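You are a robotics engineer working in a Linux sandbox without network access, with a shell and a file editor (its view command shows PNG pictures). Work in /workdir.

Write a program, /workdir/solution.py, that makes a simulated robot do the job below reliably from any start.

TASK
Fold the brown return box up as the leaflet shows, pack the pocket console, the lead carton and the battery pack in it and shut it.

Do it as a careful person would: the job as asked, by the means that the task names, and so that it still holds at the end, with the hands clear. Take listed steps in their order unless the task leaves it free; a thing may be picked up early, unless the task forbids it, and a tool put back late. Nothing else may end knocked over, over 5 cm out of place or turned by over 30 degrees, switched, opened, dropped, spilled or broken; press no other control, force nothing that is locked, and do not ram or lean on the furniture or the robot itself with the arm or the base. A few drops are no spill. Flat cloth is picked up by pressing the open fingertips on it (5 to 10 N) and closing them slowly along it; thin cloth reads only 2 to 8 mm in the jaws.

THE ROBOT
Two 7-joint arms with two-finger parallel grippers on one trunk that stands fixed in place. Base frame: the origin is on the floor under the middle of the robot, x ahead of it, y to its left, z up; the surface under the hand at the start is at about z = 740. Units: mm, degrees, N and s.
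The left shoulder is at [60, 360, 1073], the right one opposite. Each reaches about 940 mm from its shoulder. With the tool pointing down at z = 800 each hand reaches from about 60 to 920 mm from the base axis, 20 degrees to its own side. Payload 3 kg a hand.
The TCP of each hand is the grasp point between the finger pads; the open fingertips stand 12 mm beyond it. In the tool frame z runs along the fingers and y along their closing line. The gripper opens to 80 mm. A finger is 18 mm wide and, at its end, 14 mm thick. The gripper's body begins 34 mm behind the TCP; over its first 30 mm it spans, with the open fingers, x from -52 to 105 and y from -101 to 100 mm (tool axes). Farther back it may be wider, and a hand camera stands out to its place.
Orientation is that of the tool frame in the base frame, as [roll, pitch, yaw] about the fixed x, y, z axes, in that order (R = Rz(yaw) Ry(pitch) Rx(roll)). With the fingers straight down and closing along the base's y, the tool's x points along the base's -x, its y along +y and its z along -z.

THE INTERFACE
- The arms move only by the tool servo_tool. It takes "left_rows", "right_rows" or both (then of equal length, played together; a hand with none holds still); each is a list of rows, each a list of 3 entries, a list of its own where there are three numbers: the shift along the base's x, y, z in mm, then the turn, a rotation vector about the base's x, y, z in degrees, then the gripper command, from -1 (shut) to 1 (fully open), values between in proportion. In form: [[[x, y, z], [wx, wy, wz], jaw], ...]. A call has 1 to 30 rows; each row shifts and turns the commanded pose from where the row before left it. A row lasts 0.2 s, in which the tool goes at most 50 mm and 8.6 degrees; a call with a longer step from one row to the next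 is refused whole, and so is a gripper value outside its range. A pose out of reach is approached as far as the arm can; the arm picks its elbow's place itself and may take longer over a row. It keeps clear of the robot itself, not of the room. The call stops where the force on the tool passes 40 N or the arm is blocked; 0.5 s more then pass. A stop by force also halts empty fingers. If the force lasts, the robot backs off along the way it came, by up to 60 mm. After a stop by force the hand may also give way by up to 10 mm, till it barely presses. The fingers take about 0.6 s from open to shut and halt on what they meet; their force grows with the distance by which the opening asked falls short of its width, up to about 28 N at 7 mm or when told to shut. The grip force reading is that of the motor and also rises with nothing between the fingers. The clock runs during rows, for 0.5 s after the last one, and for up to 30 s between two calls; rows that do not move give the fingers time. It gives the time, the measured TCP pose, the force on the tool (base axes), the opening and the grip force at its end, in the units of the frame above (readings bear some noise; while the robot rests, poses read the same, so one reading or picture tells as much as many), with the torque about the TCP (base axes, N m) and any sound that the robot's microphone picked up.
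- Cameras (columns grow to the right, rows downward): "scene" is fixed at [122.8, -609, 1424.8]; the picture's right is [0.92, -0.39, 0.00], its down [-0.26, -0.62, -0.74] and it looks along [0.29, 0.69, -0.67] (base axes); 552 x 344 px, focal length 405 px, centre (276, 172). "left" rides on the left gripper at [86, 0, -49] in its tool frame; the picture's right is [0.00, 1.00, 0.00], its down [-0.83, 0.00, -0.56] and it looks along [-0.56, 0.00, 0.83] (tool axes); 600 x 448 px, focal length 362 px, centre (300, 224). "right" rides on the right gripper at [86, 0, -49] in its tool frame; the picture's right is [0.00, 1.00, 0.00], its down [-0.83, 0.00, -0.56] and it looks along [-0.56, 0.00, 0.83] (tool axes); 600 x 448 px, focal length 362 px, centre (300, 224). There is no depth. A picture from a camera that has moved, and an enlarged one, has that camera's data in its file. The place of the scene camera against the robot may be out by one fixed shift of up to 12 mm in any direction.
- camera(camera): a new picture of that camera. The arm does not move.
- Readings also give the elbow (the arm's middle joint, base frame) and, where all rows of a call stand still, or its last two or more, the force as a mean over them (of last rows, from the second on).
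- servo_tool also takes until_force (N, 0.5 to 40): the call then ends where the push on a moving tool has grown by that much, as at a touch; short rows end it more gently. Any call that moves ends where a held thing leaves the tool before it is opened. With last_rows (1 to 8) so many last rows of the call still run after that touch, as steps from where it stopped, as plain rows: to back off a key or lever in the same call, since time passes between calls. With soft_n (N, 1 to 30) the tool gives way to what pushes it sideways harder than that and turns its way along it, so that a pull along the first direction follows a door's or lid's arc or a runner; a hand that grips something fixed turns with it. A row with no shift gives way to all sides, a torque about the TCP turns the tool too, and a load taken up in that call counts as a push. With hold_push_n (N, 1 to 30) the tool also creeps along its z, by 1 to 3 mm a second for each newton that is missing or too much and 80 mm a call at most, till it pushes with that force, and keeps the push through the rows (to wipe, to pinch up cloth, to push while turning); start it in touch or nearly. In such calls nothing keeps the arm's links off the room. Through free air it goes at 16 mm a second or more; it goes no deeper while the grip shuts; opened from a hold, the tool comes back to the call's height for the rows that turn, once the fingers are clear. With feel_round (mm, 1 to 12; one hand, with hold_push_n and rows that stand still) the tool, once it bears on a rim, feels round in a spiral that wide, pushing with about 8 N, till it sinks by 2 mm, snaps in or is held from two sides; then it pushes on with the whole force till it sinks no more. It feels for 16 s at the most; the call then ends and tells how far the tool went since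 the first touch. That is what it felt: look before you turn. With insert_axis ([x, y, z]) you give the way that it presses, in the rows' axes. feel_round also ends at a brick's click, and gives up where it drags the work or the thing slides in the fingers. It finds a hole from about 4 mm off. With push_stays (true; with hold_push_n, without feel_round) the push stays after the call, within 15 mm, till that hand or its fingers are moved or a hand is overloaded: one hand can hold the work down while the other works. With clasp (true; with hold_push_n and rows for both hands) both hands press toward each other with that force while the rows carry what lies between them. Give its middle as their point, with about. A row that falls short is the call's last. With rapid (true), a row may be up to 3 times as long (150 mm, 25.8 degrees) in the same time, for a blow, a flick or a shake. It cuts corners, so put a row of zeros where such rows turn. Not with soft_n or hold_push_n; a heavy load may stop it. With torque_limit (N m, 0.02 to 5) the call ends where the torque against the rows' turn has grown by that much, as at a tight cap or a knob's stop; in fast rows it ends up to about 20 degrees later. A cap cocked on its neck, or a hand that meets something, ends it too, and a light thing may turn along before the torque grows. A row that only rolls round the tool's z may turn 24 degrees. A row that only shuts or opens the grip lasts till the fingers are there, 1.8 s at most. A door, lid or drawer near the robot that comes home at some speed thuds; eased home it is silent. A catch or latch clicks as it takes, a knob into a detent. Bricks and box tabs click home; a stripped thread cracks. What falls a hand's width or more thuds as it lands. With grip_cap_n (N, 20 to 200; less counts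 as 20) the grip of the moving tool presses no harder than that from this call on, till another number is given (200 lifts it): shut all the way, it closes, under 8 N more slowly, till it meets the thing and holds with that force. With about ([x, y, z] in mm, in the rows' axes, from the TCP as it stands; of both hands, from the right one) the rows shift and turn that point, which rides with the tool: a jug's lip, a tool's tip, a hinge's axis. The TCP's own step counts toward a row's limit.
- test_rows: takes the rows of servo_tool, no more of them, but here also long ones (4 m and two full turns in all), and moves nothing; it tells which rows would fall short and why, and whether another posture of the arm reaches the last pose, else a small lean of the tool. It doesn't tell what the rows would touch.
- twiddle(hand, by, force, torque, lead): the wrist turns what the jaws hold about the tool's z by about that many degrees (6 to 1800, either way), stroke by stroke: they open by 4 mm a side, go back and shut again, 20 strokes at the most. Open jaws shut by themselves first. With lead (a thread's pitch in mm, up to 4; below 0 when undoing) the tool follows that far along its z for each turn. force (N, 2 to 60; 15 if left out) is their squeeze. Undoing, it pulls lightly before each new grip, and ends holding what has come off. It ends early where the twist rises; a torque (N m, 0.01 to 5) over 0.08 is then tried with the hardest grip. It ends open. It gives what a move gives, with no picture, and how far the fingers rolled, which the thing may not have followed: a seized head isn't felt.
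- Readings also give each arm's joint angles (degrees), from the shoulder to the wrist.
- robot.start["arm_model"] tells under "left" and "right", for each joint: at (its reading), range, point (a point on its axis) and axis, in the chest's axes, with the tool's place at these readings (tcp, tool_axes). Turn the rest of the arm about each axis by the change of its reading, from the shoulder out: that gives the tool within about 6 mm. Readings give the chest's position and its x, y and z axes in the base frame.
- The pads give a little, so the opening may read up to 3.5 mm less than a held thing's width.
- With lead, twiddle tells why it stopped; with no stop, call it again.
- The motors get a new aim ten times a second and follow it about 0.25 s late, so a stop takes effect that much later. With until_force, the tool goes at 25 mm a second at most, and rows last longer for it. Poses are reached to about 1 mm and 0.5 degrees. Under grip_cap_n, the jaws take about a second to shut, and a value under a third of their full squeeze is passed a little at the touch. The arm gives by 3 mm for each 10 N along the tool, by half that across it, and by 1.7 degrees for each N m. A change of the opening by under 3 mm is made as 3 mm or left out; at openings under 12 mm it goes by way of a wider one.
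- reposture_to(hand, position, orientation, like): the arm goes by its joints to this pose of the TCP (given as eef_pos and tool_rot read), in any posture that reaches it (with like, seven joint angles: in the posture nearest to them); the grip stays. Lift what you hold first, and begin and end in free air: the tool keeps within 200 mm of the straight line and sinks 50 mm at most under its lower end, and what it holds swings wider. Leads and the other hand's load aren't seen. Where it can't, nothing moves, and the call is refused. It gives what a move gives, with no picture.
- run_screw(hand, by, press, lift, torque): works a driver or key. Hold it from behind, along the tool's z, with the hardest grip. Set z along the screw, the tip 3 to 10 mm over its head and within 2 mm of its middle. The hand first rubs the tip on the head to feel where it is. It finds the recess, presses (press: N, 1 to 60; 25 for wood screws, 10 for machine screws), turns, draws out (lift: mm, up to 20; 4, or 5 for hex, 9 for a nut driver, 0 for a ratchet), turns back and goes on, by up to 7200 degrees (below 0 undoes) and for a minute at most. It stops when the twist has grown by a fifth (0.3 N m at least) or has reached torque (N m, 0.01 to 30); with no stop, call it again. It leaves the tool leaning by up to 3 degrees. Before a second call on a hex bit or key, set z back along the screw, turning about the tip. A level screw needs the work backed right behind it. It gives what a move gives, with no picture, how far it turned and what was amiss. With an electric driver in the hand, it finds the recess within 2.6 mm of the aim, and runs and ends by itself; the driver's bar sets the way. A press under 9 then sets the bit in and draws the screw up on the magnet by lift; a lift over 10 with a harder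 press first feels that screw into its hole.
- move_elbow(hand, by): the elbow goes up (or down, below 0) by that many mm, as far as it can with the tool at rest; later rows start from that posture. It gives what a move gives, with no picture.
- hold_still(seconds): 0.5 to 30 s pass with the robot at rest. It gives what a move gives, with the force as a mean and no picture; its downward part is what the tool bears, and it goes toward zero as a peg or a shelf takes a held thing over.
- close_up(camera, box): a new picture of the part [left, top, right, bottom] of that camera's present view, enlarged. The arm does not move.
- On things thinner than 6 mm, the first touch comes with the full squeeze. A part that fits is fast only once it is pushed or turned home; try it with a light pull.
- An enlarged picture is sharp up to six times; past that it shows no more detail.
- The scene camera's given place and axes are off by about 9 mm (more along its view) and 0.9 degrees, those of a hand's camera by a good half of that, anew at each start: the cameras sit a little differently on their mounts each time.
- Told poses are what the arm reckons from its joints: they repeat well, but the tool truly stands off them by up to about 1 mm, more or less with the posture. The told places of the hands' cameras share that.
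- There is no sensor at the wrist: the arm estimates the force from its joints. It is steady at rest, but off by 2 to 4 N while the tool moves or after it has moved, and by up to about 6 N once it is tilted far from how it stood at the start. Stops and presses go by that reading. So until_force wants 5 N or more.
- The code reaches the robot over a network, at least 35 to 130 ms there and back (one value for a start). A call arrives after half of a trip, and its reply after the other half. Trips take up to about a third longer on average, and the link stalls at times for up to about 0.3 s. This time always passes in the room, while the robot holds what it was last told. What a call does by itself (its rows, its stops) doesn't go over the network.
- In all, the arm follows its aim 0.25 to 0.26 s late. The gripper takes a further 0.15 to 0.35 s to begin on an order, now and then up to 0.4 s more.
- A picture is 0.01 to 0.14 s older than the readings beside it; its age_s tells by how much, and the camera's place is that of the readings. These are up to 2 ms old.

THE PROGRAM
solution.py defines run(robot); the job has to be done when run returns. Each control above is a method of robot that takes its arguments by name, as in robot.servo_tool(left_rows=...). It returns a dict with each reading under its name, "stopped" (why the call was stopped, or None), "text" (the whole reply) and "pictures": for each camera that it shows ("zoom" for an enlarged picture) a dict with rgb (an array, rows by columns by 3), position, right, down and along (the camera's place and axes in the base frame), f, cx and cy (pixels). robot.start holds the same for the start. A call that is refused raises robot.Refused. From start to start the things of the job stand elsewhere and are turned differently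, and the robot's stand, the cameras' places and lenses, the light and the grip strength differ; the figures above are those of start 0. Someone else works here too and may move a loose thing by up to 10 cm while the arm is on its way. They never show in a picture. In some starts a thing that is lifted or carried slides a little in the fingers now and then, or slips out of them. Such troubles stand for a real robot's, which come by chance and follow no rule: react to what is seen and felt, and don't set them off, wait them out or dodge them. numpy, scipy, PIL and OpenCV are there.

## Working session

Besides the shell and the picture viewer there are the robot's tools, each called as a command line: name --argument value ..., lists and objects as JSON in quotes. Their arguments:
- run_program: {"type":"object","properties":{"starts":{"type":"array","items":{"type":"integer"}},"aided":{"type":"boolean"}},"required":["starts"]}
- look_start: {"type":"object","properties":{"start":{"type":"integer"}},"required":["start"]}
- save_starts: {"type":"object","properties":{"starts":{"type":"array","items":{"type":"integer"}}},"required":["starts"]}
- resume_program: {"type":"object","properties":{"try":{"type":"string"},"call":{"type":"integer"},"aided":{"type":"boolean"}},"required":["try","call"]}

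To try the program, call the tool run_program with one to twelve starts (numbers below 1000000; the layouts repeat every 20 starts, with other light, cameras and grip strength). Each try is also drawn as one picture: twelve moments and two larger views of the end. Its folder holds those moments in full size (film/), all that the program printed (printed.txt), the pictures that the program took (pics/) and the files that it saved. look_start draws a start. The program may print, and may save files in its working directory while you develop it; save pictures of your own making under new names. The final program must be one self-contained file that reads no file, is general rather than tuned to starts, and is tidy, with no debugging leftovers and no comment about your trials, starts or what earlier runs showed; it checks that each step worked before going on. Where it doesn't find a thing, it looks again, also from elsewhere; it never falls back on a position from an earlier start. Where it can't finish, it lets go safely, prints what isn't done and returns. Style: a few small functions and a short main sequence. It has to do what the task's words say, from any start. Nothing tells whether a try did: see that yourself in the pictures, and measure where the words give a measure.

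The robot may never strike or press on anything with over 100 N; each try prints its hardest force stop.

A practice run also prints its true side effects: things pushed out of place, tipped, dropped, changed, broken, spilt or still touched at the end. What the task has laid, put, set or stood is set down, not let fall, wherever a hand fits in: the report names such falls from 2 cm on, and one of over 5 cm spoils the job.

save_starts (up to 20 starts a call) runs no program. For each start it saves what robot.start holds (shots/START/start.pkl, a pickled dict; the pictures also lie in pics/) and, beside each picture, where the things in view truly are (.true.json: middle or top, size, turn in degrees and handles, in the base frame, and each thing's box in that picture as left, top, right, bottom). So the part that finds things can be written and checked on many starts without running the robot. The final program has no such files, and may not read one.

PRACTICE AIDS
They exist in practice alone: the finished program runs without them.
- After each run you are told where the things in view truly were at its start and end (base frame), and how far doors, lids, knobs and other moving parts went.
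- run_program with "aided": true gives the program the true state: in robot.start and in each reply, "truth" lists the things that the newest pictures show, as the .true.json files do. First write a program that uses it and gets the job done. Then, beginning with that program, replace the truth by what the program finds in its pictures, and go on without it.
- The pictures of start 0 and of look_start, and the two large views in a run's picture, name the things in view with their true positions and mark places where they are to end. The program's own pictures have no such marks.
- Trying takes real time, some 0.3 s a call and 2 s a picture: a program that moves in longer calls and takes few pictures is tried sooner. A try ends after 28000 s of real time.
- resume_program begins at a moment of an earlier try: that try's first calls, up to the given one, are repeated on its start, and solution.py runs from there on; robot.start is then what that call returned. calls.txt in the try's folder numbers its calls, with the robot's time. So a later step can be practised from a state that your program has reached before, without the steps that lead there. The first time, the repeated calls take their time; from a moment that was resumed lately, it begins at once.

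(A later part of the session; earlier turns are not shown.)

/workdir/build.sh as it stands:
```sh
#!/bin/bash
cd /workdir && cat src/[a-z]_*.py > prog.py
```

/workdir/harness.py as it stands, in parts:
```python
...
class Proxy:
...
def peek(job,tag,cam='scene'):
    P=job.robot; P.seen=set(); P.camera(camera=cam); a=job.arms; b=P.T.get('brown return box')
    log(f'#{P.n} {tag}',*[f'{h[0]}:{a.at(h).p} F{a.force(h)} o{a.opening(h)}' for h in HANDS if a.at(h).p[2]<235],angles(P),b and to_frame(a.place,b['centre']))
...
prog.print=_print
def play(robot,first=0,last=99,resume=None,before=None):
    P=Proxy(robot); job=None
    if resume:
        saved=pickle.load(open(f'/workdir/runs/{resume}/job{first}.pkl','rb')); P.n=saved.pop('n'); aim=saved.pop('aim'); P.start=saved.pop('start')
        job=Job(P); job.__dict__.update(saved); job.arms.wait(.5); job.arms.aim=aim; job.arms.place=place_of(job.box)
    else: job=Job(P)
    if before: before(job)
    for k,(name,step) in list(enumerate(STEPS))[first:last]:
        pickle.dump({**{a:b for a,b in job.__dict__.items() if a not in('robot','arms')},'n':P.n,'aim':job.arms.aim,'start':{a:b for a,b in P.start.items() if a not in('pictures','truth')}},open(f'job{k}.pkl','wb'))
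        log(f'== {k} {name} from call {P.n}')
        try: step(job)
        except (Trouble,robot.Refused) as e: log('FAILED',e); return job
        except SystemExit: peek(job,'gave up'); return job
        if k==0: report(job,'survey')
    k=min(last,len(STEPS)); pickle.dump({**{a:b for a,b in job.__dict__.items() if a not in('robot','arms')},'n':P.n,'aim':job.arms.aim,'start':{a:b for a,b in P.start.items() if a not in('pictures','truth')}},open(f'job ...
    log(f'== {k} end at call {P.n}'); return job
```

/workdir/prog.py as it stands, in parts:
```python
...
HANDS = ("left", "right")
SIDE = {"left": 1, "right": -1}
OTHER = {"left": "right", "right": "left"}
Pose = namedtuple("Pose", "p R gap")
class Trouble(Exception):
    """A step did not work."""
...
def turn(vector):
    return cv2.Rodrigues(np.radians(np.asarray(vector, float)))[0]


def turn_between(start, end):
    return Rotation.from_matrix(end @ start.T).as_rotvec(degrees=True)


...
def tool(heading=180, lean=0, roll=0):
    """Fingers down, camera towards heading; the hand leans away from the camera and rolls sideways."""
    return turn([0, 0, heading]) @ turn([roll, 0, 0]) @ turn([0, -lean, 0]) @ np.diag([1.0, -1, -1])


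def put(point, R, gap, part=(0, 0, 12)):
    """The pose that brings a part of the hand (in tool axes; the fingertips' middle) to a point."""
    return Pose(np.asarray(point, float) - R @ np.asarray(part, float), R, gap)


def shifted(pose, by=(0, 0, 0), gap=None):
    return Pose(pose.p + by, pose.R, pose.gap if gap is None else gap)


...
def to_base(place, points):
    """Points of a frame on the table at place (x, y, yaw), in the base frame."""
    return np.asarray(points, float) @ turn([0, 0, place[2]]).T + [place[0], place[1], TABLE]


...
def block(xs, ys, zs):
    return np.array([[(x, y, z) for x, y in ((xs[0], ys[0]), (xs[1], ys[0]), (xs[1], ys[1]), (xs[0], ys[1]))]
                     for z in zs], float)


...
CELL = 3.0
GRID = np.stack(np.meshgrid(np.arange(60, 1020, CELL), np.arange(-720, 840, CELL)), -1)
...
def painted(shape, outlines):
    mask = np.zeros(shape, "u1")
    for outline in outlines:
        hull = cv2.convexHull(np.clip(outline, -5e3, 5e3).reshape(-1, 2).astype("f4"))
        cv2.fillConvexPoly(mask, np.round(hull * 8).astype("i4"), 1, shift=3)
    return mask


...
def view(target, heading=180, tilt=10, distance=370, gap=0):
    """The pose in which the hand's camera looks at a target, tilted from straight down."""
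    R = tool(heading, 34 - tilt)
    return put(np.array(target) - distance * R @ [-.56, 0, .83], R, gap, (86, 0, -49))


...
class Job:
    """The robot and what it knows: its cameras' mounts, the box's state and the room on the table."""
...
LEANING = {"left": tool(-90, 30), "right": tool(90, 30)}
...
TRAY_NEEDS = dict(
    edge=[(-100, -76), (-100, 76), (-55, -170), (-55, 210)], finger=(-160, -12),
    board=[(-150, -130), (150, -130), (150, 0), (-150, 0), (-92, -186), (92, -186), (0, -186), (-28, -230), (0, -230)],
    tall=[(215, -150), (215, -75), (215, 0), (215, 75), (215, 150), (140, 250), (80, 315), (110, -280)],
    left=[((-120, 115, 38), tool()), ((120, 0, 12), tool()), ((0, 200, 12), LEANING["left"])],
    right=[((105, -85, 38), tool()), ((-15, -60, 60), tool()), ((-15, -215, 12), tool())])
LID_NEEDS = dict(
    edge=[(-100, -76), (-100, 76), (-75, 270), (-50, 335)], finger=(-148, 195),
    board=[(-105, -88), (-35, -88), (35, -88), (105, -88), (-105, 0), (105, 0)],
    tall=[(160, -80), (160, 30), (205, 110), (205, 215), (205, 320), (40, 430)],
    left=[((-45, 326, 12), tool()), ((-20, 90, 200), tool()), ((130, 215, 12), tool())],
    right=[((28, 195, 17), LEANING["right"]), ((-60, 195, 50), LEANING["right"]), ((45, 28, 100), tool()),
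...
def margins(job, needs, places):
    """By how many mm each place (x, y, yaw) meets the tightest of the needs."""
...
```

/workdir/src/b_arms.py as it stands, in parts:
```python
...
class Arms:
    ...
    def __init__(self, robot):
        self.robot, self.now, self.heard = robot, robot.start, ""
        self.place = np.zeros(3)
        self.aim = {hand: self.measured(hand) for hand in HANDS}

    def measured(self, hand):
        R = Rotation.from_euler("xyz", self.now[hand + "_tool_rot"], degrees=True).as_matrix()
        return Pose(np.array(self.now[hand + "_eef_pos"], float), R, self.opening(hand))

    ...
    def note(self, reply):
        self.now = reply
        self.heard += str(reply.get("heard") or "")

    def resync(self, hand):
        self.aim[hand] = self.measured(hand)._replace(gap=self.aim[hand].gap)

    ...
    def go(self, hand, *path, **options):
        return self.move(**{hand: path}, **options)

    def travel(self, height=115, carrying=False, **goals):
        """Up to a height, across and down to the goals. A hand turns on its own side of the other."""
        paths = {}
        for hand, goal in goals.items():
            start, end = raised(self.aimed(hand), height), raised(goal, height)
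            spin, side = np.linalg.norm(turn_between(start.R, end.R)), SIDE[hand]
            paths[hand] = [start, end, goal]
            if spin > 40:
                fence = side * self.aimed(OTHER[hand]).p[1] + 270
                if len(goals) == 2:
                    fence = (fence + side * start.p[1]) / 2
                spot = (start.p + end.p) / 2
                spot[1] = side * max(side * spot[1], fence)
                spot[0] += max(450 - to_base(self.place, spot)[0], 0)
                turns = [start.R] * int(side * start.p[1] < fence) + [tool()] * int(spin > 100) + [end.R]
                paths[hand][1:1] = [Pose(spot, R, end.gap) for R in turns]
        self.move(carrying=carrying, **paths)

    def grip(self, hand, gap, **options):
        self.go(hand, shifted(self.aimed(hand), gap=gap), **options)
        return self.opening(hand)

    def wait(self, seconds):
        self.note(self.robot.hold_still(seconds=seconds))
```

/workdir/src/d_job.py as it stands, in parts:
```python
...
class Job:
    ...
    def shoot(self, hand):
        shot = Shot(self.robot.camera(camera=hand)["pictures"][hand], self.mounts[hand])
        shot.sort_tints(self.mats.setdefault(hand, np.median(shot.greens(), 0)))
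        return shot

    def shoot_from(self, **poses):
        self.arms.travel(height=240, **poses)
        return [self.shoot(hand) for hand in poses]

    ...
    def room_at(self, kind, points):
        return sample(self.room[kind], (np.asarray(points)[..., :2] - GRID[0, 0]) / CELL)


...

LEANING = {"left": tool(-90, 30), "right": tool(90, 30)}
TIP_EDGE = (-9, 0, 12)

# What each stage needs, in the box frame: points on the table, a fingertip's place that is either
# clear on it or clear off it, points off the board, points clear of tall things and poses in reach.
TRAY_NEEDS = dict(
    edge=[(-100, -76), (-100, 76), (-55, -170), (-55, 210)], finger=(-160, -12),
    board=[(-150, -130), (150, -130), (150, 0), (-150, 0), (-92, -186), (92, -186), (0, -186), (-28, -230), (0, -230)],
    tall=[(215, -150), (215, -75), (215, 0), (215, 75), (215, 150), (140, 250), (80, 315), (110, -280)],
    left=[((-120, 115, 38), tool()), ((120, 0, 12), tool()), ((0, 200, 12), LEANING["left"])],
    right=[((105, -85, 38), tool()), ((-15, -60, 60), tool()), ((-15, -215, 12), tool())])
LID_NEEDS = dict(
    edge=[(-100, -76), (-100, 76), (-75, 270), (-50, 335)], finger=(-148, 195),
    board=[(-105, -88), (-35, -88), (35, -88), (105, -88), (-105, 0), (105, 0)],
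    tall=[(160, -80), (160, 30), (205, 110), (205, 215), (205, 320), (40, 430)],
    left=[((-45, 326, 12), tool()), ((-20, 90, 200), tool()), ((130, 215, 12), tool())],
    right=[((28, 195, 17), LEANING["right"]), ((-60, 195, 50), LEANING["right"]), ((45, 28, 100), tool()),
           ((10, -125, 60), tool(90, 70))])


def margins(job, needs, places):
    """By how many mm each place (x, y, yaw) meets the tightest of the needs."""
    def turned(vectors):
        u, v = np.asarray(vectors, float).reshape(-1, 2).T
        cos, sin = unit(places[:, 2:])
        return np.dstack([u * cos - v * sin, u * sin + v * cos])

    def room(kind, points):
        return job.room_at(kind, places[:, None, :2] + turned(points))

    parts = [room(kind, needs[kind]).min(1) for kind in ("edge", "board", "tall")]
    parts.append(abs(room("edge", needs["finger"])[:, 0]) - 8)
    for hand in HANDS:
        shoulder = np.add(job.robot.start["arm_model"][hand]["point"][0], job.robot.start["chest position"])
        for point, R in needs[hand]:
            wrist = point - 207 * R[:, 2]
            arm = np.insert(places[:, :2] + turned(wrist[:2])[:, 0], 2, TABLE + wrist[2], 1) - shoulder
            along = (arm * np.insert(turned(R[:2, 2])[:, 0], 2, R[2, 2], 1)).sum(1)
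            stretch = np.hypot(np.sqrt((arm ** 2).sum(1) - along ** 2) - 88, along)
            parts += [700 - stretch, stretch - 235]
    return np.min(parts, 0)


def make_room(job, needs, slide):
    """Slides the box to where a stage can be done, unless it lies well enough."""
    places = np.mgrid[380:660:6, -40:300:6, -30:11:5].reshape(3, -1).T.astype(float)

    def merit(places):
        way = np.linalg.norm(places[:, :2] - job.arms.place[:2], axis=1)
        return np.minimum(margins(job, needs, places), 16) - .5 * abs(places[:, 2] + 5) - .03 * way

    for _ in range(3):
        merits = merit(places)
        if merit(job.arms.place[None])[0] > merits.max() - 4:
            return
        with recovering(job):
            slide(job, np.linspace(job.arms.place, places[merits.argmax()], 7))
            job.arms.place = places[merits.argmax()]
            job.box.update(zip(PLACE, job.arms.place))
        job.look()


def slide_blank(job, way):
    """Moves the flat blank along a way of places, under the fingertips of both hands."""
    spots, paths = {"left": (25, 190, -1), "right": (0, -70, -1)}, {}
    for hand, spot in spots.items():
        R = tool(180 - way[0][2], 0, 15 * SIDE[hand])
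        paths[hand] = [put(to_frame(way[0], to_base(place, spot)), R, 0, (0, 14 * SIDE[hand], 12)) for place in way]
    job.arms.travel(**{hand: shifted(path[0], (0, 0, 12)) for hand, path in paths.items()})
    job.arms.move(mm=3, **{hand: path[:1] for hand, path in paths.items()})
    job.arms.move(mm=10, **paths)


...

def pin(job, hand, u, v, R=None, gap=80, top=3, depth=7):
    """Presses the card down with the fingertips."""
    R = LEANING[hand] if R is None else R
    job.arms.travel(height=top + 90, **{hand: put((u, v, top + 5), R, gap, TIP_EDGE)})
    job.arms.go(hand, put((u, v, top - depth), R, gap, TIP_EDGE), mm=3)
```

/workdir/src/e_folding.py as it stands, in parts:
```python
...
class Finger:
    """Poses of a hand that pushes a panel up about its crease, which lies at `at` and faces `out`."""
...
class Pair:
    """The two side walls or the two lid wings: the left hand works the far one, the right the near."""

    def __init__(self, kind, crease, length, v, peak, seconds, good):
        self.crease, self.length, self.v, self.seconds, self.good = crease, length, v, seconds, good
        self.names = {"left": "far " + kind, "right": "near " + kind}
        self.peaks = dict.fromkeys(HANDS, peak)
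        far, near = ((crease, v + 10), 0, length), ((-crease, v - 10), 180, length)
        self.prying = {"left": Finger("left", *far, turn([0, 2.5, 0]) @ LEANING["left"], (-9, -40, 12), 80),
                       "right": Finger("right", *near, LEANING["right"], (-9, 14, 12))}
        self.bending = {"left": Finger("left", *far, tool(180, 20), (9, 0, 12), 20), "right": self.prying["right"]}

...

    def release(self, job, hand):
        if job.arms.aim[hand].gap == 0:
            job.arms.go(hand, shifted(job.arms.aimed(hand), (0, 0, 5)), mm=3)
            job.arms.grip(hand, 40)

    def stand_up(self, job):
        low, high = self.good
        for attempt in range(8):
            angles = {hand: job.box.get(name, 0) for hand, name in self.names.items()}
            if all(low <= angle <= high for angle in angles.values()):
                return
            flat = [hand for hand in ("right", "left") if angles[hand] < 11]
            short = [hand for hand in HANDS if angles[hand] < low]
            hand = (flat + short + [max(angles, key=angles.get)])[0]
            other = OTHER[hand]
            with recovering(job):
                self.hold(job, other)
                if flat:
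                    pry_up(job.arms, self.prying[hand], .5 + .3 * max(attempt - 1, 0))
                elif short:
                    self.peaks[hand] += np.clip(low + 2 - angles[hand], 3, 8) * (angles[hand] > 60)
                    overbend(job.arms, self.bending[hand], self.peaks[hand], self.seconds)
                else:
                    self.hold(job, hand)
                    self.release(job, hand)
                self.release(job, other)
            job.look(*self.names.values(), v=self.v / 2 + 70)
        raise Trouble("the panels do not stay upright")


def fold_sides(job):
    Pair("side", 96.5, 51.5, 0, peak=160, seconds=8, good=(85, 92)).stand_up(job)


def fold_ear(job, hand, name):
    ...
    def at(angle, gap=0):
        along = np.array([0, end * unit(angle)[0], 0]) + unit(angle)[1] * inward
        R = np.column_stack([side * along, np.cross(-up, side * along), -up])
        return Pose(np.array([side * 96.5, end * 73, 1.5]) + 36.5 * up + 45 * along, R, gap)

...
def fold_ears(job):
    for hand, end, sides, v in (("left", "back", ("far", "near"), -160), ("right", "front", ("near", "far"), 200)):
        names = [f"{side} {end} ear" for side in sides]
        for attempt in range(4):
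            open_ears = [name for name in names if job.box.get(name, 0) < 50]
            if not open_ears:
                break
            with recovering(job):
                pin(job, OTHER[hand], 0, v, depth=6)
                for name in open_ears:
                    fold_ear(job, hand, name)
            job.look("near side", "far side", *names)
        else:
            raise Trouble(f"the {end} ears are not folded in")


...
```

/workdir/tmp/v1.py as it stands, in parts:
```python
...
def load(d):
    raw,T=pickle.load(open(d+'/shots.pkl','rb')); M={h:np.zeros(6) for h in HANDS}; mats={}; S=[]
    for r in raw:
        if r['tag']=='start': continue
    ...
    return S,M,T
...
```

```bash
cd /workdir && cat > tmp/kin.py <<'E'
import sys,pickle,json,glob,types; sys.path.insert(0,'/workdir')
from prog import *
np.set_printoptions(precision=0,suppress=True,linewidth=200)
ST=pickle.load(open('/workdir/shots/5/start.pkl','rb'))
def fk(hand,q):
    m=ST['arm_model'][hand]; R=np.eye(3); t=np.zeros(3); P=[];A=[]
    for p,a,d in zip(np.array(m['point']),np.array(m['axis']),q-np.array(m['at'])):
        P.append(R@p+t); A.append(R@a); o=turn(a*d); t=R@(p-o@p)+t; R=R@o
    p=R@m['tcp']+t; J=np.vstack([np.cross(A,p-np.array(P)).T/300,np.array(A).T])
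    return p+[0,0,1073],R@np.array(m['tool_axes']).T,J,P[3]+[0,0,1073]
LIM=np.array(ST['arm_model']['left']['range'])
def ik(hand,pose,q,n=40,q0=None):
    q=np.array(q,float)
    for _ in range(n):
        p,R,J,el=fk(hand,q); e=np.r_[(pose.p-p)/300,np.radians(turn_between(R,pose.R))]; e*=min(1,.3/np.linalg.norm(e))
        Ji=J.T@np.linalg.inv(J@J.T+1e-4*np.eye(6)); dq=np.degrees(Ji@e)
        if q0 is not None: dq+=(np.eye(7)-Ji@J)@np.array([0,0,-q[2],0,0,0,0])*.5
        q+=dq
    return q,np.linalg.norm(e)
def room(n):
    T={}
    for f in glob.glob(f'/workdir/shots/{n}/pics/*.true.json'):
        for t in json.load(open(f))['things']: T[t['name']]=t
    edge=[250,300,350,450,250,250,300,400,250,300,300,400,250,250,250,300,250,250,400,300][n]
    def rect(t,a,b): return painted(GRID.shape[:2],[(to_base([*t['centre'][:2],t['yaw']],block((-a,a),(-b,b),(0,1)))[...,:2]-GRID[0,0])/CELL])>0
    dist=lambda m:CELL*(ndimage.distance_transform_edt(~m)-ndimage.distance_transform_edt(m))
    bd=T.get('order board',dict(centre=[495,-180],yaw=0)); lf=T.get('box leaflet',dict(centre=[950,100],yaw=-90))
    job=Job(types.SimpleNamespace(start=ST)); job.room=dict(edge=GRID[...,0]-edge,board=dist(rect(bd,75,140)),tall=dist(rect(lf,212,98)))
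    b=T['brown return box']; job.arms.place=np.array([*b['centre'][:2],b['yaw']]); return job
if __name__=='__main__':
    for n in range(20):
        job=room(n); out=[]
        for needs in (TRAY_NEEDS,LID_NEEDS):
            for yaw in (-15,-5,5):
                pl=np.mgrid[380:660:6,-40:300:6,yaw:yaw+1].reshape(3,-1).T.astype(float); m=margins(job,needs,pl)
                k=(np.minimum(m,16)-.03*np.linalg.norm(pl[:,:2]-job.arms.place[:2],axis=1)).argmax(); out.append(f'{pl[k,0]:.0f},{pl[k,1]:3.0f}:{m[k]:3.0f}')
            out.append('|')
        print(f'{n:2}',job.arms.place,*out)
    RL,RR=LEANING.values()
    for name,hand,pose in (('near pry','right',Pose(np.array([-162,-10,12.]),RR,0)),('pin side','right',Pose(np.array([-55,-22,15.]),RR,0)),('pin ears','right',Pose(np.array([0,-160,15.]),RR,0)),('near wing','right',Pose(np.array([-150,195,12.]),RR,0)),('nf ear','right',Pose(np.array([-85,-115,38.]),tool(105),0)),('pinL','left',Pose(np.array([0,10,15.]),RL,0)),('pad','left',Pose(np.array([117,10,15.]),RL,0)),('nb ear','left',Pose(np.array([-85,115,38.]),tool(255),0)),('pinch','left',Pose(np.array([96,5,38.]),tool(-90,20),0))):
        for place in ((420,20,-5),(420,150,-5),(570,210,-5)):
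            w=Pose(to_base(place,pose.p),turn([0,0,place[2]])@pose.R,0); q=np.array([30,10,0,130,0,50,30.])
            for k in np.linspace(0,1,6): q,e=ik(hand,Pose(w.p,turn(turn_between(tool(),w.R)*k)@tool(),0),q,12,1)
            print(name,place,q,end=' ')
        print()
E
python3 tmp/kin.py
```

```text
 0 [416. 124. -13.] 452,296:  9 458,158:-10 458,140:-16 | 398,122: 20 416,122: 28 440,122: 18 |
 1 [436.  36.   3.] 434, 38: 16 434, 38: 18 434, 38: 16 | 434, 38: 18 458, 38: 20 440,-16: 16 |
 2 [587. 222.  57.] 572,224: 19 536,242: 16 524,236:  6 | 482,128: 16 506,116: 16 488,140: 17 |
 3 [619. 244.   4.] 584,218: 16 566,212: 10 560,194:  4 | 554, 98:-12 566, 80:  3 566, 86: 10 |
 4 [469. 257. -19.] 470,254: 18 494,272: 16 506,254:  7 | 422,170: 17 410,182: 17 440,170: 18 |
 5 [469.  63. -12.] 470, 62: 27 470, 62: 18 470, 74: 19 | 470, 62: 72 470, 62: 79 470, 62: 39 |
 6 [492.   3.   4.] 488, 44: 17 500, 56: 18 500, 20: 19 | 482,  2: 17 494,  2: 27 494,  2: 22 |
 7 [567. 226.  12.] 584,218: 18 536,224: 16 530,212: 17 | 536, 80: 16 560, 68: 16 524,110: 18 |
 8 [416. 185.  17.] 464,230: 11 482,224:  5 494,248: -1 | 398,170: 17 410,182: 17 440,170: 18 |
 9 [436. 158.  14.] 482,206: 16 494,182: 19 512,236: 15 | 434,158: 18 458,152: 16 434,158: 22 |
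10 [516.  75. -23.] 518, 74: 48 518, 74: 43 518, 74: 38 | 518, 74: 32 518, 74: 40 518, 74: 46 |
11 [543. 212.  24.] 584,212: 18 536,212: 16 530,212: 17 | 536, 80: 16 560, 68: 16 524,110: 18 |
12 [489. 133.  21.] 464,152: 17 488,290: 16 494,278: -1 | 488,122: 16 488,128: 18 488,134: 22 |
13 [461. 250.   5.] 470,248: 18 494,248: 18 512,230: 16 | 404,182: 16 410,182: 17 440,170: 18 |
14 [445.  69.  27.] 380,  8:  5 380,-10: 16 380,-10: 20 | 380,200: 13 398,158: 10 398,188:  8 |
15 [538. 144. -20.] 482,170: 16 500,176: 18 500,164: 17 | 446,146: 20 494,122: 19 512,122: 18 |
16 [474. 181.  23.] 440,122:  3 452,104:  4 470,140: -7 | 392,164: 17 428,170: 18 452,164: 18 |
17 [473.  99.   9.] 476, 98: 19 470, 98: 23 476, 98: 20 | 470, 98: 46 470, 98: 52 470, 98: 43 |
18 [536. 205.   4.] 584,206: 18 536,206: 16 530,206: 20 | 536, 80: 16 560, 68: 16 524,110: 18 |
19 [512. 194. -27.] 512,194: 19 506,194: 18 512,212: 18 | 464,140: 17 482,134: 17 494,134: 19 |
near pry (420, 20, -5) [ 49.  36.   3. 154. -25. -38. 169.] near pry (420, 150, -5) [ 74.  37.  -0. 118. 129.   7.  41.] near pry (570, 210, -5) [ 62.  47.   1. 103.  78.  10.  82.] 
pin side (420, 20, -5) [ 52.  28.   0. 135. 118.  18.  32.] pin side (420, 150, -5) [ 62.  38.   0. 117. 106.  11.  54.] pin side (570, 210, -5) [51. 51.  1. 95. 62. 17. 89.] 
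pin ears (420, 20, -5) [ 32.  23.   0. 145. 105.  24.  24.] pin ears (420, 150, -5) [ 47.  29.   0. 132. 108.  19.  37.] pin ears (570, 210, -5) [ 40.  43.   1. 108.  72.  21.  68.] 
near wing (420, 20, -5) [ 74.  44.   1. 107. 101.   5.  70.] near wing (420, 150, -5) [ 75.  57.   1.  89.  44.   6. 127.] near wing (570, 210, -5) [  62. -278.    2.  401.   18.   30.  144.] 
nf ear (420, 20, -5) [ 50.  15.  -3. 157.   6.   7. 121.] nf ear (420, 150, -5) [ 59.  24.  -2. 139.   2.  17. 135.] nf ear (570, 210, -5) [ 49.  39.  -1. 110.   1.  32. 127.] 
pinL (420, 20, -5) [ 42.  29.   0. 133.  93.  23.  37.] pinL (420, 150, -5) [ 26.  23.   0. 144.  89.  28.  26.] pinL (570, 210, -5) [ 11.  33.   0. 124.  60.  35.  42.] 
pad (420, 20, -5) [ 33.  38.   0. 117.  71.  27.  54.] pad (420, 150, -5) [ 20.  32.   0. 127.  69.  31.  42.] pad (570, 210, -5) [  8.  46.   0. 100.  47.  42.  55.] 
nb ear (420, 20, -5) [ 43.  14.  -3. 161.   8.   5. 101.] nb ear (420, 150, -5) [ 26.  10.  -0. 170.  32.   0.  64.] nb ear (570, 210, -5) [  6.  20.  -2. 148.   3.  12.  72.] 
pinch (420, 20, -5) [ 37.  32.   0. 123.  52.  21.  74.] pinch (420, 150, -5) [ 25.  26.   0. 133.  56.  23.  58.] pinch (570, 210, -5) [ 12.  39.   0. 108.  36.  35.  67.] 
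```

```bash
cd /workdir && cat > tmp/kin2.py <<'E'
import sys; sys.path.insert(0,'/workdir/tmp')
from kin import *
RL,RR=LEANING.values()
def near(hand,w,like):
    q=np.array(like,float)
    for it in range(150):
        p,R,J,el=fk(hand,q); e=np.r_[(w.p-p)/300,np.radians(turn_between(R,w.R))]; e*=min(1,.2/np.linalg.norm(e))
        Ji=J.T@np.linalg.inv(J@J.T+1e-4*np.eye(6)); q+=np.degrees(Ji@e)+(np.eye(7)-Ji@J)@(like-q)*.1*(it<130)
    return q,el
for name,hand,pose,likes in (('near pry','right',Pose(np.array([-162,-10,12.]),RR,0),[[50,35,20,130,90,20,60]]),('near wing','right',Pose(np.array([-150,195,12.]),RR,0),[[50,35,20,130,90,20,60]]),('nf ear','right',Pose(np.array([-85,-115,38.]),tool(105),0),[[50,35,20,130,50,20,80]])):
    for place in ((420,20,-5),(433,115,-23),(420,150,-5),(570,100,-5)):
        w=Pose(to_base(place,pose.p),turn([0,0,place[2]])@pose.R,0)
        print(name,place,*[near(hand,w,np.array(l,float)) for l in likes])
E
python3 tmp/kin2.py | sed 's/array//g; s/\. */ /g'
```

```text
near pry (420, 20, -5) (([ 69 ,  26 ,  -4 , 139 , 141 ,  18 ,  22 ]), ([ 140 , -164 , 1322 ]))
near pry (433, 115, -23) (([ 88 ,  42 , -13 , 112 , 137 ,   3 ,  57 ]), ([  90 ,  -91 , 1256 ]))
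near pry (420, 150, -5) (([ 75 ,  37 ,  -1 , 118 , 128 ,   8 ,  42 ]), ([ 127 , -114 , 1277 ]))
near pry (570, 100, -5) (([ 47 ,  38 ,  10 , 117 ,  98 ,   9 ,  53 ]), ([ 227 , -160 , 1270 ]))
near wing (420, 20, -5) (([ 62 ,  45 ,  15 , 106 ,  99 ,  -3 ,  65 ]), ([ 173 , -102 , 1238 ]))
near wing (433, 115, -23) (([ 88 ,  65 , -23 ,  80 ,  62 ,  14 , 138 ]), ([ 103 ,  -43 , 1139 ]))
near wing (420, 150, -5) (([ 85 ,  58 , -11 ,  87 ,  64 ,  12 , 116 ]), ([ 101 ,  -51 , 1171 ]))
near wing (570, 100, -5) (([ 70 ,  59 , -10 ,  82 ,  62 ,  19 , 106 ]), ([ 181 ,  -71 , 1164 ]))
nf ear (420, 20, -5) (([ 70 ,  17 , -17 , 156 ,  31 ,   9 , 103 ]), ([ 140 , -212 , 1353 ]))
nf ear (433, 115, -23) (([ 84 ,  25 , -21 , 139 ,  29 ,  19 , 135 ]), ([ 112 , -159 , 1325 ]))
nf ear (420, 150, -5) (([ 78 ,  26 , -18 , 138 ,  24 ,  19 , 119 ]), ([ 126 , -162 , 1324 ]))
nf ear (570, 100, -5) (([ 61 ,  32 , -19 , 126 ,  23 ,  25 , 104 ]), ([ 195 , -167 , 1299 ]))
```

```bash
cd /workdir && python3 - <<'E'
s=open('src/b_arms.py').read()
s=s.replace('[tool()] * int(spin > 100)','[tool()] * int(spin > 140)')
s=s.replace('''    def grip(self''','''    def untwist(self, hand):
        """Brings an arm whose elbow has wandered back to a plain posture; the hand is in free air."""
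        if abs(self.now[hand + "_joint angles"][2]) > 45:
            pose = self.aim[hand]
            with suppress(self.robot.Refused):
                self.note(self.robot.reposture_to(
                    hand=hand, position=pose.p.tolist(), like=[20, 10, 0, 130, 0, 50, 20],
                    orientation=Rotation.from_matrix(pose.R).as_euler("xyz", degrees=True).tolist()))
                self.resync(hand)

    def grip(self''')
open('src/b_arms.py','w').write(s)

s=open('src/d_job.py').read()
s=s.replace('''        return [self.shoot(hand) for hand in poses]''','''        for hand in poses:
            self.arms.untwist(hand)
        return [self.shoot(hand) for hand in poses]''')
i=s.index('LEANING = '); j=s.index('def margins')
s=s[:i]+'''LEANING = {"left": tool(-90, 30), "right": tool(90, 30)}
OUTWARD = tool(-90, -10)

# What each stage needs, in the box frame: points on the table, a fingertip's place that is either
# clear on it or clear off it, points off the board, points clear of tall things, poses in reach, and
# the turn that suits the wrists.
FRONT_RIM = [(-150, 0), (-150, -130), (-92, -186), (-46, -186), (0, -186), (46, -186), (92, -186), (150, -130), (150, 0)]
TRAY_NEEDS = dict(
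    edge=[(-100, -76), (-100, 76), (-55, -170), (-55, 210)], finger=(-160, -30), board=FRONT_RIM + [(-28, -228), (0, -228)],
    tall=[(210, -150), (210, -75), (210, 0), (210, 75), (210, 150), (140, 250), (80, 315)],
    left=[((-120, 115, 38), tool()), ((120, 0, 12), tool()), ((0, 200, 12), LEANING["left"])],
    right=[((105, -85, 38), tool()), ((-15, -60, 60), tool()), ((-15, -215, 12), tool())], yaw=-5)
LID_NEEDS = dict(
    edge=[(-100, -76), (-100, 76), (-75, 270), (-50, 335)], finger=(-148, 200),
    board=[(-105, -88), (-35, -88), (35, -88), (105, -88), (-105, 0), (105, 0)],
    tall=[(160, -80), (160, 30), (200, 110), (200, 215), (200, 320), (40, 430)],
    left=[((-45, 326, 12), tool()), ((-20, 90, 200), tool()), ((130, 215, 12), tool())],
    right=[((28, 195, 17), LEANING["right"]), ((-72, 200, 30), OUTWARD), ((45, 28, 100), tool()),
           ((10, -125, 60), tool(90, 70))], yaw=3)


'''+s[j:]
s=s.replace("np.mgrid[380:660:6, -40:300:6, -30:11:5]","np.mgrid[380:660:6, -40:300:6, -15:13:3]")
s=s.replace("- .5 * abs(places[:, 2] + 5) - .03 * way","- .6 * abs(places[:, 2] - needs[\"yaw\"]) - .03 * way")
s=s.replace('''    spots, paths = {"left"''','''    for bow in range(0, 81, 20):
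        bent = way + np.outer(np.sin(np.linspace(0, np.pi, len(way))), (0, bow, 0))
        if job.room_at("board", [to_base(place, np.insert(FRONT_RIM, 2, 0, 1)) for place in bent[1:-1]]).min() > 6:
            way = bent
            break
    spots, paths = {"left"''')
s=s.replace('places[merits.argmax()], 7))','places[merits.argmax()], 9))')
i=s.index('def pin(')
s=s[:i]+'''def pin(job, hand, u, v, R, gap=70, top=3, depth=7):
    """Presses the card down with the fingertips."""
    lowest = (-9 * np.sign(R[2, 0].round(2)), 0, 12)
    job.arms.travel(height=top + 90, **{hand: put((u, v, top + 5), R, gap, lowest)})
    job.arms.go(hand, put((u, v, top - depth), R, gap, lowest), mm=3)


'''
open('src/d_job.py','w').write(s)

s=open('src/e_folding.py').read()
i=s.index('    def __init__(self, kind'); j=s.index('    def release(')
s=s[:i]+'''    def __init__(self, kind, crease, length, spots, pins, peak, seconds, good):
        self.crease, self.length, self.spots, self.pins = crease, length, spots, pins
        self.names = {"left": "far " + kind, "right": "near " + kind}
        self.peaks, self.seconds, self.good = dict.fromkeys(HANDS, peak), seconds, good
        far, near = ((crease, spots["left"]), 0, length), ((-crease, spots["right"]), 180, length)
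        self.prying = {"left": Finger("left", *far, turn([0, 2.5, 0]) @ LEANING["left"], (-9, -40, 12), 80),
                       "right": Finger("right", *near, OUTWARD, (9, -14, 12))}
        self.bending = {"left": Finger("left", *far, tool(180, 20), (9, 0, 12), 20), "right": self.prying["right"]}

    def hold(self, job, hand):
        """Holds the box for the other hand: by this hand's panel if that stands, else flat."""
        if job.box.get(self.names[hand], 0) < 60:
            return pin(job, hand, *self.pins[hand])
        grip = Pose(np.array([SIDE[hand] * self.crease, self.spots[hand], self.length - 11]), tool(-90, 20 * (hand == "left")), 56)
        job.arms.travel(**{hand: grip})
        if job.arms.grip(hand, 0) < 1:
            raise Trouble(f"the {self.names[hand]} is not in the jaws")
        job.arms.go(hand, shifted(grip, (0, 0, -5), 0), mm=3)

'''+s[j:]
s=s.replace('v=self.v / 2 + 70)','v=self.spots["left"] / 2 + 60)')
s=s.replace('''    Pair("side", 96.5, 51.5, 0, peak=160, seconds=8, good=(85, 92)).stand_up(job)''','''    pins = {"left": (0, 20, LEANING["left"]), "right": (-55, -45, OUTWARD)}
    Pair("side", 96.5, 51.5, {"left": 20, "right": -30}, pins, peak=160, seconds=8, good=(85, 92)).stand_up(job)''')
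s=s.replace('''        R = np.column_stack([side * along, np.cross(-up, side * along), -up])''','''        ahead = -along if name == "near back ear" else along
        R = np.column_stack([ahead, np.cross(-up, ahead), -up])''')
s=s.replace('''(("left", "back", ("far", "near"), -160), ("right", "front", ("near", "far"), 200)):''','''(("left", "back", ("far", "near"), (0, -155, tool(-90), 60)),
                                   ("right", "front", ("near", "far"), (0, 200, LEANING["left"]))):''').replace('for hand, end, sides, v in','for hand, end, sides, spot in')
s=s.replace('pin(job, OTHER[hand], 0, v, depth=6)','pin(job, OTHER[hand], *spot, depth=6)')
open('src/e_folding.py','w').write(s)
s=open('harness.py').read()
s=s.replace("def play(","""def watch(*names,cam='scene'):
    \"\"\"peek after these functions of the program\"\"\"
    for name in names:
        def wrap(f,name=name):
            def g(*a,**k):
                r=f(*a,**k); peek(JOB[0],name+(f' -> {r}' if r is not None else ''),cam); return r
            return g
        setattr(prog,name,wrap(getattr(prog,name)))
JOB=[None]
def play(""").replace("    if before: before(job)","    JOB[0]=job\n    if before: before(job)")
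open('harness.py','w').write(s)
E
./build.sh; sed -i 's/for yaw in (-15,-5,5):/for yaw in (needs["yaw"]-8,needs["yaw"],needs["yaw"]+8):/; /^    RL,RR=LEANING/,$d' tmp/kin.py; python3 tmp/kin.py; cat > solution.py <<'E'
import sys; sys.path.insert(0,'/workdir')
from harness import *
def run(robot):
    watch('catch_edge','pry_up','overbend','fold_ear','roll_front_wall'); play(robot)
E
```

```text
 0 [416. 124. -13.] 458,296:  9 458,158: -7 458,140:-12 | 416,122: 28 434,122: 18 464,146: 17 |
 1 [436.  36.   3.] 434, 38: 20 434, 38: 20 434, 38: 16 | 458, 38: 20 434, 38: 16 512, 38: 21 |
 2 [587. 222.  57.] 566,224: 16 536,236: 16 524,242:  7 | 506,116: 16 482,140: 18 500,140: 17 |
 3 [619. 244.   4.] 584,218: 14 566,212: 10 560,200:  6 | 566, 80:  3 566, 80: 12 584, 86:  5 |
 4 [469. 257. -19.] 476,272: 18 494,272: 18 506,254: 11 | 428,164: 17 440,170: 17 464,164: 17 |
 5 [469.  63. -12.] 470, 62: 26 470, 62: 20 470, 68: 17 | 470, 62: 79 470, 62: 50 482, 62: 20 |
 6 [492.   3.   4.] 494, 50: 19 494, 56: 16 506, 20: 17 | 494,  2: 32 494,  2: 28 512,  2: 21 |
 7 [567. 226.  12.] 590,206: 16 536,224: 18 530,218: 18 | 554, 74: 16 524,110: 17 548,104: 16 |
 8 [416. 185.  17.] 470,230: 11 482,224:  6 494,278:  3 | 416,170: 17 434,170: 18 458,164: 17 |
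 9 [436. 158.  14.] 488,200: 17 494,194: 20 512,230: 18 | 458,146: 20 434,158: 16 458,164: 17 |
10 [516.  75. -23.] 518, 74: 45 518, 74: 43 518, 74: 45 | 518, 74: 40 518, 74: 48 518, 74: 27 |
11 [543. 212.  24.] 536,212: 19 536,212: 18 530,212: 20 | 554, 74: 16 524,110: 17 542,104: 17 |
12 [489. 133.  21.] 470,164: 16 494,278: 17 494,278:  3 | 488,128: 18 488,134: 20 488,134: 29 |
13 [461. 250.   5.] 476,248: 19 494,248: 18 512,236: 19 | 416,170: 17 440,170: 17 458,164: 17 |
14 [445.  69.  27.] 386,  2:  9 380,-10: 16 380,-10: 18 | 404,158: 14 428, 26: 10 452,-40:  5 |
15 [538. 144. -20.] 488,176: 17 506,170: 17 512,164: 17 | 500,116: 20 518,116: 16 518,128: 16 |
16 [474. 181.  23.] 446,122:  5 458,110:  4 464,140: -6 | 428,164: 17 458,158: 18 464,164: 17 |
17 [473.  99.   9.] 470, 98: 20 470, 98: 23 476, 98: 21 | 470, 98: 52 470, 98: 54 476, 98: 18 |
18 [536. 205.   4.] 536,206: 19 536,206: 18 530,206: 20 | 554, 74: 16 524,110: 17 542,104: 17 |
19 [512. 194. -27.] 512,194: 19 506,194: 18 506,200: 17 | 482,134: 17 494,134: 17 458,164: 17 |
```

run_program --starts '[36]' --aided true

```text
start 36: the program ran to its end; ended at 362 s after 165 calls; force stops 1, the hardest at 41 N; side effects: none; picture: runs/057_start36/film.png
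truly, at the start (base frame, mm): brown return box middle [474.0, 181.0, 741.0], turned 23.0 degrees; pocket console middle [527.0, -152.0, 757.0], turned -179.0 degrees; brown return box inside top [474.0, 182.0, 743.0], turned 23.0 degrees; lead carton middle [525.0, -242.0, 758.0], turned 174.0 degrees; battery pack middle [522.0, -327.0, 756.0], turned -176.0 degrees; order board middle [525.0, -232.0, 744.0], turned 178.0 degrees; brown return box right side middle [586.0, 229.0, 741.0], turned to 0.0 degrees (shut 90.0, open 0.0); brown return box front wall middle [515.0, 87.0, 741.0], turned to -0.0 degrees (shut 90.0, open 0.0); brown return box back wall middle [434.0, 274.0, 741.0], turned to -0.0 degrees (shut 90.0, open 0.0); brown return box wall top middle [527.0, 60.0, 741.0], turned to -0.0 degrees (shut 90.0, open 0.0); brown return box right back ear middle [546.0, 323.0, 741.0], turned to 0.0 degrees (shut 90.0, open 0.0); brown return box right front ear middle [627.0, 135.0, 741.0], turned to -0.0 degrees (shut 90.0, open 0.0); brown return box inner wall middle [538.0, 34.0, 741.0], turned to -0.0 degrees (shut 90.0, open 0.0); yellow cloth middle [749.0, -314.0, 766.0], its own corners [[750.0, -332.0, 741.0], [741.0, -208.0, 741.0], [727.0, -393.0, 755.0], [770.0, -427.0, 741.0]], 20% lying open; red power lead middle [576.0, -524.0, 743.0]; brown return box left back ear middle [322.0, 225.0, 741.0], turned to 0.0 degrees (shut 90.0, open 0.0)
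truly, at the end (base frame, mm): brown return box middle [454.0, 107.0, 742.0], turned -1.0 degrees; pocket console middle [527.0, -152.0, 757.0], turned -179.0 degrees; brown return box inside top [454.0, 109.0, 743.0], turned -1.0 degrees; lead carton middle [525.0, -242.0, 758.0], turned 174.0 degrees; battery pack middle [522.0, -327.0, 756.0], turned -176.0 degrees; brown return box inner wall middle [453.0, 24.0, 796.0], turned to 62.7 degrees (shut 90.0, open 0.0); brown return box wall top middle [453.0, -1.0, 785.0], turned to 47.5 degrees (shut 90.0, open 0.0); brown return box left front ear middle [385.0, 33.0, 768.0], turned to 86.0 degrees (shut 90.0, open 0.0); brown return box front wall middle [453.0, 15.0, 762.0], turned to 51.4 degrees (shut 90.0, open 0.0); brown return box right front ear middle [520.0, 32.0, 767.0], turned to 87.5 degrees (shut 90.0, open 0.0); brown return box left side middle [357.0, 109.0, 767.0], turned to 88.3 degrees (shut 90.0, open 0.0); brown return box left back ear middle [386.0, 186.0, 768.0], turned to 81.4 degrees (shut 90.0, open 0.0); brown return box right back ear middle [523.0, 184.0, 767.0], turned to 80.6 degrees (shut 90.0, open 0.0); brown return box back wall middle [455.0, 209.0, 742.0], turned to -0.0 degrees (shut 90.0, open 0.0); brown return box right side middle [550.0, 106.0, 767.0], turned to 90.2 degrees (shut 90.0, open 0.0); brown return box lid middle [457.0, 306.0, 741.0], turned to 0.0 degrees (shut 90.0, open 0.0)
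truly, parts that move: brown return box right side turns from 90 (shut) to 0 (open) degrees: 0 at the start, 0 to 154.1 on the way, 90.2 at the end; brown return box front wall turns from 90 (shut) to 0 (open) degrees: -0 at the start, -0.6 to 90.6 on the way, 51.4 at the end; brown return box back wall turns from 90 (shut) to 0 (open) degrees: -0 at the start, -0.9 to 0.2 on the way, -0 at the end; brown return box wall top turns from 90 (shut) to 0 (open) degrees: -0 at the start, -0.2 to 95 on the way, 47.5 at the end; brown return box right back ear turns from 90 (shut) to 0 (open) degrees: 0 at the start, -55.2 to 145.2 on the way, 80.6 at the end; brown return box right front ear turns from 90 (shut) to 0 (open) degrees: -0 at the start, -56.7 to 144.8 on the way, 87.5 at the end; brown return box inner wall turns from 90 (shut) to 0 (open) degrees: -0 at the start, -0 to 110.6 on the way, 62.7 at the end; brown return box left back ear turns from 90 (shut) to 0 (open) degrees: 0 at the start, -28.8 to 145.4 on the way, 81.4 at the end
```

```bash
cd /workdir && ./l
```

```text
/workdir/runs/057_start36
== 0 find the box from call 0
#14 t18 survey [475. 180.  24.] err[ 0.7 -0.5  0.6] F3 
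== 1 make room for the tray from call 14
  #18 CLOSE hands 0 table 21 <make_room:567/look:449/shoot_from:425/travel:231>
#20 t34  look [472. 117.   1.] err[ 0.2 -0.1 -0.2] F10 
  #24 CLOSE hands 0 table 21 <make_room:567/look:449/shoot_from:425/travel:231>
#26 t48  look [463. 116.  -4.] err[-0.2 -0.4  0.1] F9 
== 2 fold the sides up from call 26
#33 catch_edge -> 5 l:[ 0.2 19.2 17.8] F[-4.4 -0.2 19.8] o70.2 r:[-159.5  -23.2   13.8] F[-7.  -1.1  4.1] o0.0  [0.2 0.4 1. ]
#37 pry_up l:[ 2.1 19.5 18. ] F[ 1.9 -0.2 17.6] o69.9 r:[-136.7  -23.5   53.6] F[-7.6 -2.5  5.4] o0.0 ns=52 [3.2 0.6 1. ]
  #38 CLOSE hands 1 table 27 <fold_sides:704/stand_up:698/look:449/shoot_from:425/travel:231>
#40 t75  look [471. 117.  -2.] err[-0.5 -0.4  0.5] F22 ns=22
  #41 CLOSE hands 0 table 34 <fold_sides:704/stand_up:688/hold:665/pin:599/travel:231>
#46 catch_edge -> 3 l:[109.   21.1  18.6] F[ 8.8 -1.   2. ] o80.1 r:[-54.7 -36.8  16.5] F[-5.7 -4.  17.6] o70.7 ns=9 [1.4 2.4 1. ]
#50 pry_up l:[79.8 18.5 57.7] F[0.9 0.  0.7] o79.6 r:[-55.  -36.6  16.5] F[-5.2 -2.2 17.8] o70.2 ns=8 fs=7 [-0.7  3.3  1. ]
#53 t102  look [470. 118.  -2.] err[ 0.1 -0.6  0.4] F19 ns=17 fs=7
  #54 CLOSE hands 0 table 34 <fold_sides:704/stand_up:688/hold:665/pin:599/travel:231>
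#60 catch_edge -> 5 l:[107.4  19.6  18.5] F[10.3 -1.1  2.2] o80.1 r:[-54.9 -37.3  16.5] F[-5.6 -3.2 19.8] o69.9 ns=11 fs=9 [-0.2  1.6  1. ]
#64 pry_up l:[80.3 18.  57.1] F[ 4.4  1.  -0.7] o80.1 r:[-54.9 -37.2  16.5] F[-5.  -2.7 19. ] o69.9 ns=11 fs=65 [-0.2  1.6  2. ]
#67 t130  look [456. 121.  -0.] err[-0.5 -0.3 -0. ] F22 ns=16 fs=29
  #70 left joints allow a turn about the tool's z of: [250.0, -120.0] stopped in row 10 (left hand): the force on the tool passed its limit at 41 N (the readings are from after the stop); the commanded pose is now the me
PRINT Looking again: a move was stopped: stopped in row 10 (left hand): the force on the tool passed its limit at 41 N (the readings are from after the stop); the commanded pose is now the measured one
#77 t148  look [452. 120.  -1.] err[-0.3 -0.7  0.3] F20 ns=16 fs=29
  #78 CLOSE hands 3 table 34 <fold_sides:704/stand_up:688/hold:665/pin:599/travel:231>
#85 overbend l:[139.9  20.5 109. ] F[ 0.3 -0.7 -1.4] o20.0 r:[-55.3 -36.9  16.5] F[-4.9 -3.7 18.3] o69.7 ns=10 fs=91 ffe=-30 fbe=-30 [0.3 1.7 1. ]
#88 t176  look [451. 121.  -1.] err[0.3 0.1 0.5] F20 ns=16 fs=91 ffe=-30(0) fbe=-30(0)
#97 overbend l:[98.9 20.6 40.2] F[0.9 2.4 8.5] o2.9 r:[-140.3  -23.4  111.9] F[ 1.2 -0.1  1.2] o0.0 ns=88 fs=91 nfe=-12 ffe=-30 nbe=-13 fbe=-30 [ 2.7 -0.   1. ]
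#102 t213  look [451. 121.  -1.] err[ 0.  -0.3  0.3] F20 ns=88 fs=90 nfe=-12(0) ffe=-30(0) nbe=-13(0) fbe=-30(0)
== 3 fold the ears in from call 102
#111 fold_ear l:[52.1 75.8 38.6] F[ 0.8 -1.4  1.7] o23.9 r:[   0.3 -154.1   15. ] F[-5.8 -2.8 19.6] o59.8 fs=90 nfe=-12 ffe=-30 nbe=-13 fbe=84 [1.  0.3 2. ]
#118 fold_ear l:[-52.1  75.9  39.7] F[1.4 0.5 1.6] o23.9 r:[   0.6 -154.2   15. ] F[-4.9 -3.4 19.7] o59.8 ns=88 nfe=-12 ffe=-30 nbe=84 fbe=84 [1.  0.3 2. ]
#122 t259  look [451. 121.  -1.] err[-0.8 -0.4  0.4] F22 ns=88 fs=90 nfe=-12(0) ffe=-30(0) nbe=84(87) fbe=84(81)
#131 fold_ear l:[  0.3 198.1  17.7] F[-3.2 -0.4 23.6] o69.7 r:[-52.8 -75.5  38.1] F[-0.   0.5  0.5] o23.9 ns=88 nfe=84 fbe=84 [-0.2  0.4  2. ]
#138 fold_ear l:[  1.1 198.3  17.5] F[-0.7 -1.4 23.6] o69.7 r:[ 51.4 -76.5  36.2] F[-0.3 -0.2  0.9] o23.9 fs=90 nfe=84 ffe=84 [0.8 0.4 2. ]
#141 t306  look [452. 121.  -1.] err[-0.3  0.1  0.4] F25 ns=88 fs=90 nfe=84(146) ffe=84(96) nbe=84(87) fbe=84(81)
== 4 fold the front wall from call 141
#148 catch_edge -> 5 l:[ 2.4 64.  17.4] F[-1.9 -1.  24.7] o27.8 r:[ -14.  -197.    12.4] F[ -1.4 -13.   10.2] o0.0 ns=86 fs=90 nfe=84 ffe=84 nbe=84 fbe=82 [ 2.3 -1.   1. ]
  #153 CLOSE hands 0 table 32 <fold_front_wall:787/roll_front_wall:770>
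  #154 CLOSE hands 0 table 59 <fold_front_wall:787/roll_front_wall:772>
  #155 CLOSE hands 0 table 9 <fold_front_wall:787/roll_front_wall:773/travel:231>
#160 roll_front_wall l:[  0.9 206.1 110. ] F[0.7 0.8 4.2] o28.1 r:[-15.1 -84.9  30.8] F[-0.   1.5  1.5] o48.4 ns=89 fs=90 nfe=89 ffe=89 nbe=81 front=87 top=68 inner=79 [  2.4 -17.    2. ]
#165 t362  look [454. 107.  -1.] err[0.2 0.  0.3] F26 ns=88 fs=90 nfe=86(146) ffe=88(96) nbe=81(87) fbe=81 front=51 top=48(88) inner=63(92)
FAILED the front wall's tabs have not clicked home
```

```bash
cd /workdir && cat > solution.py <<'E'
import sys; sys.path.insert(0,'/workdir')
from harness import *
def run(robot):
    P=Proxy(robot); job=Job(P); a=job.arms; out=[]
    T=np.array([520.,-60,150])
    a.travel(height=250,left=view(T+[0,0,25],90,80,300),right=Pose(T+[0,-150,0],tool(),40))
    for h in (180,270):
        a.go('right',Pose(T,tool(h),40)); a.wait(.5)
        out.append((P.camera(camera='left')['pictures']['left'],tuple(a.measured('right'))))
    pickle.dump(out,open('o.pkl','wb'))
E
```

```text
(no output)
```

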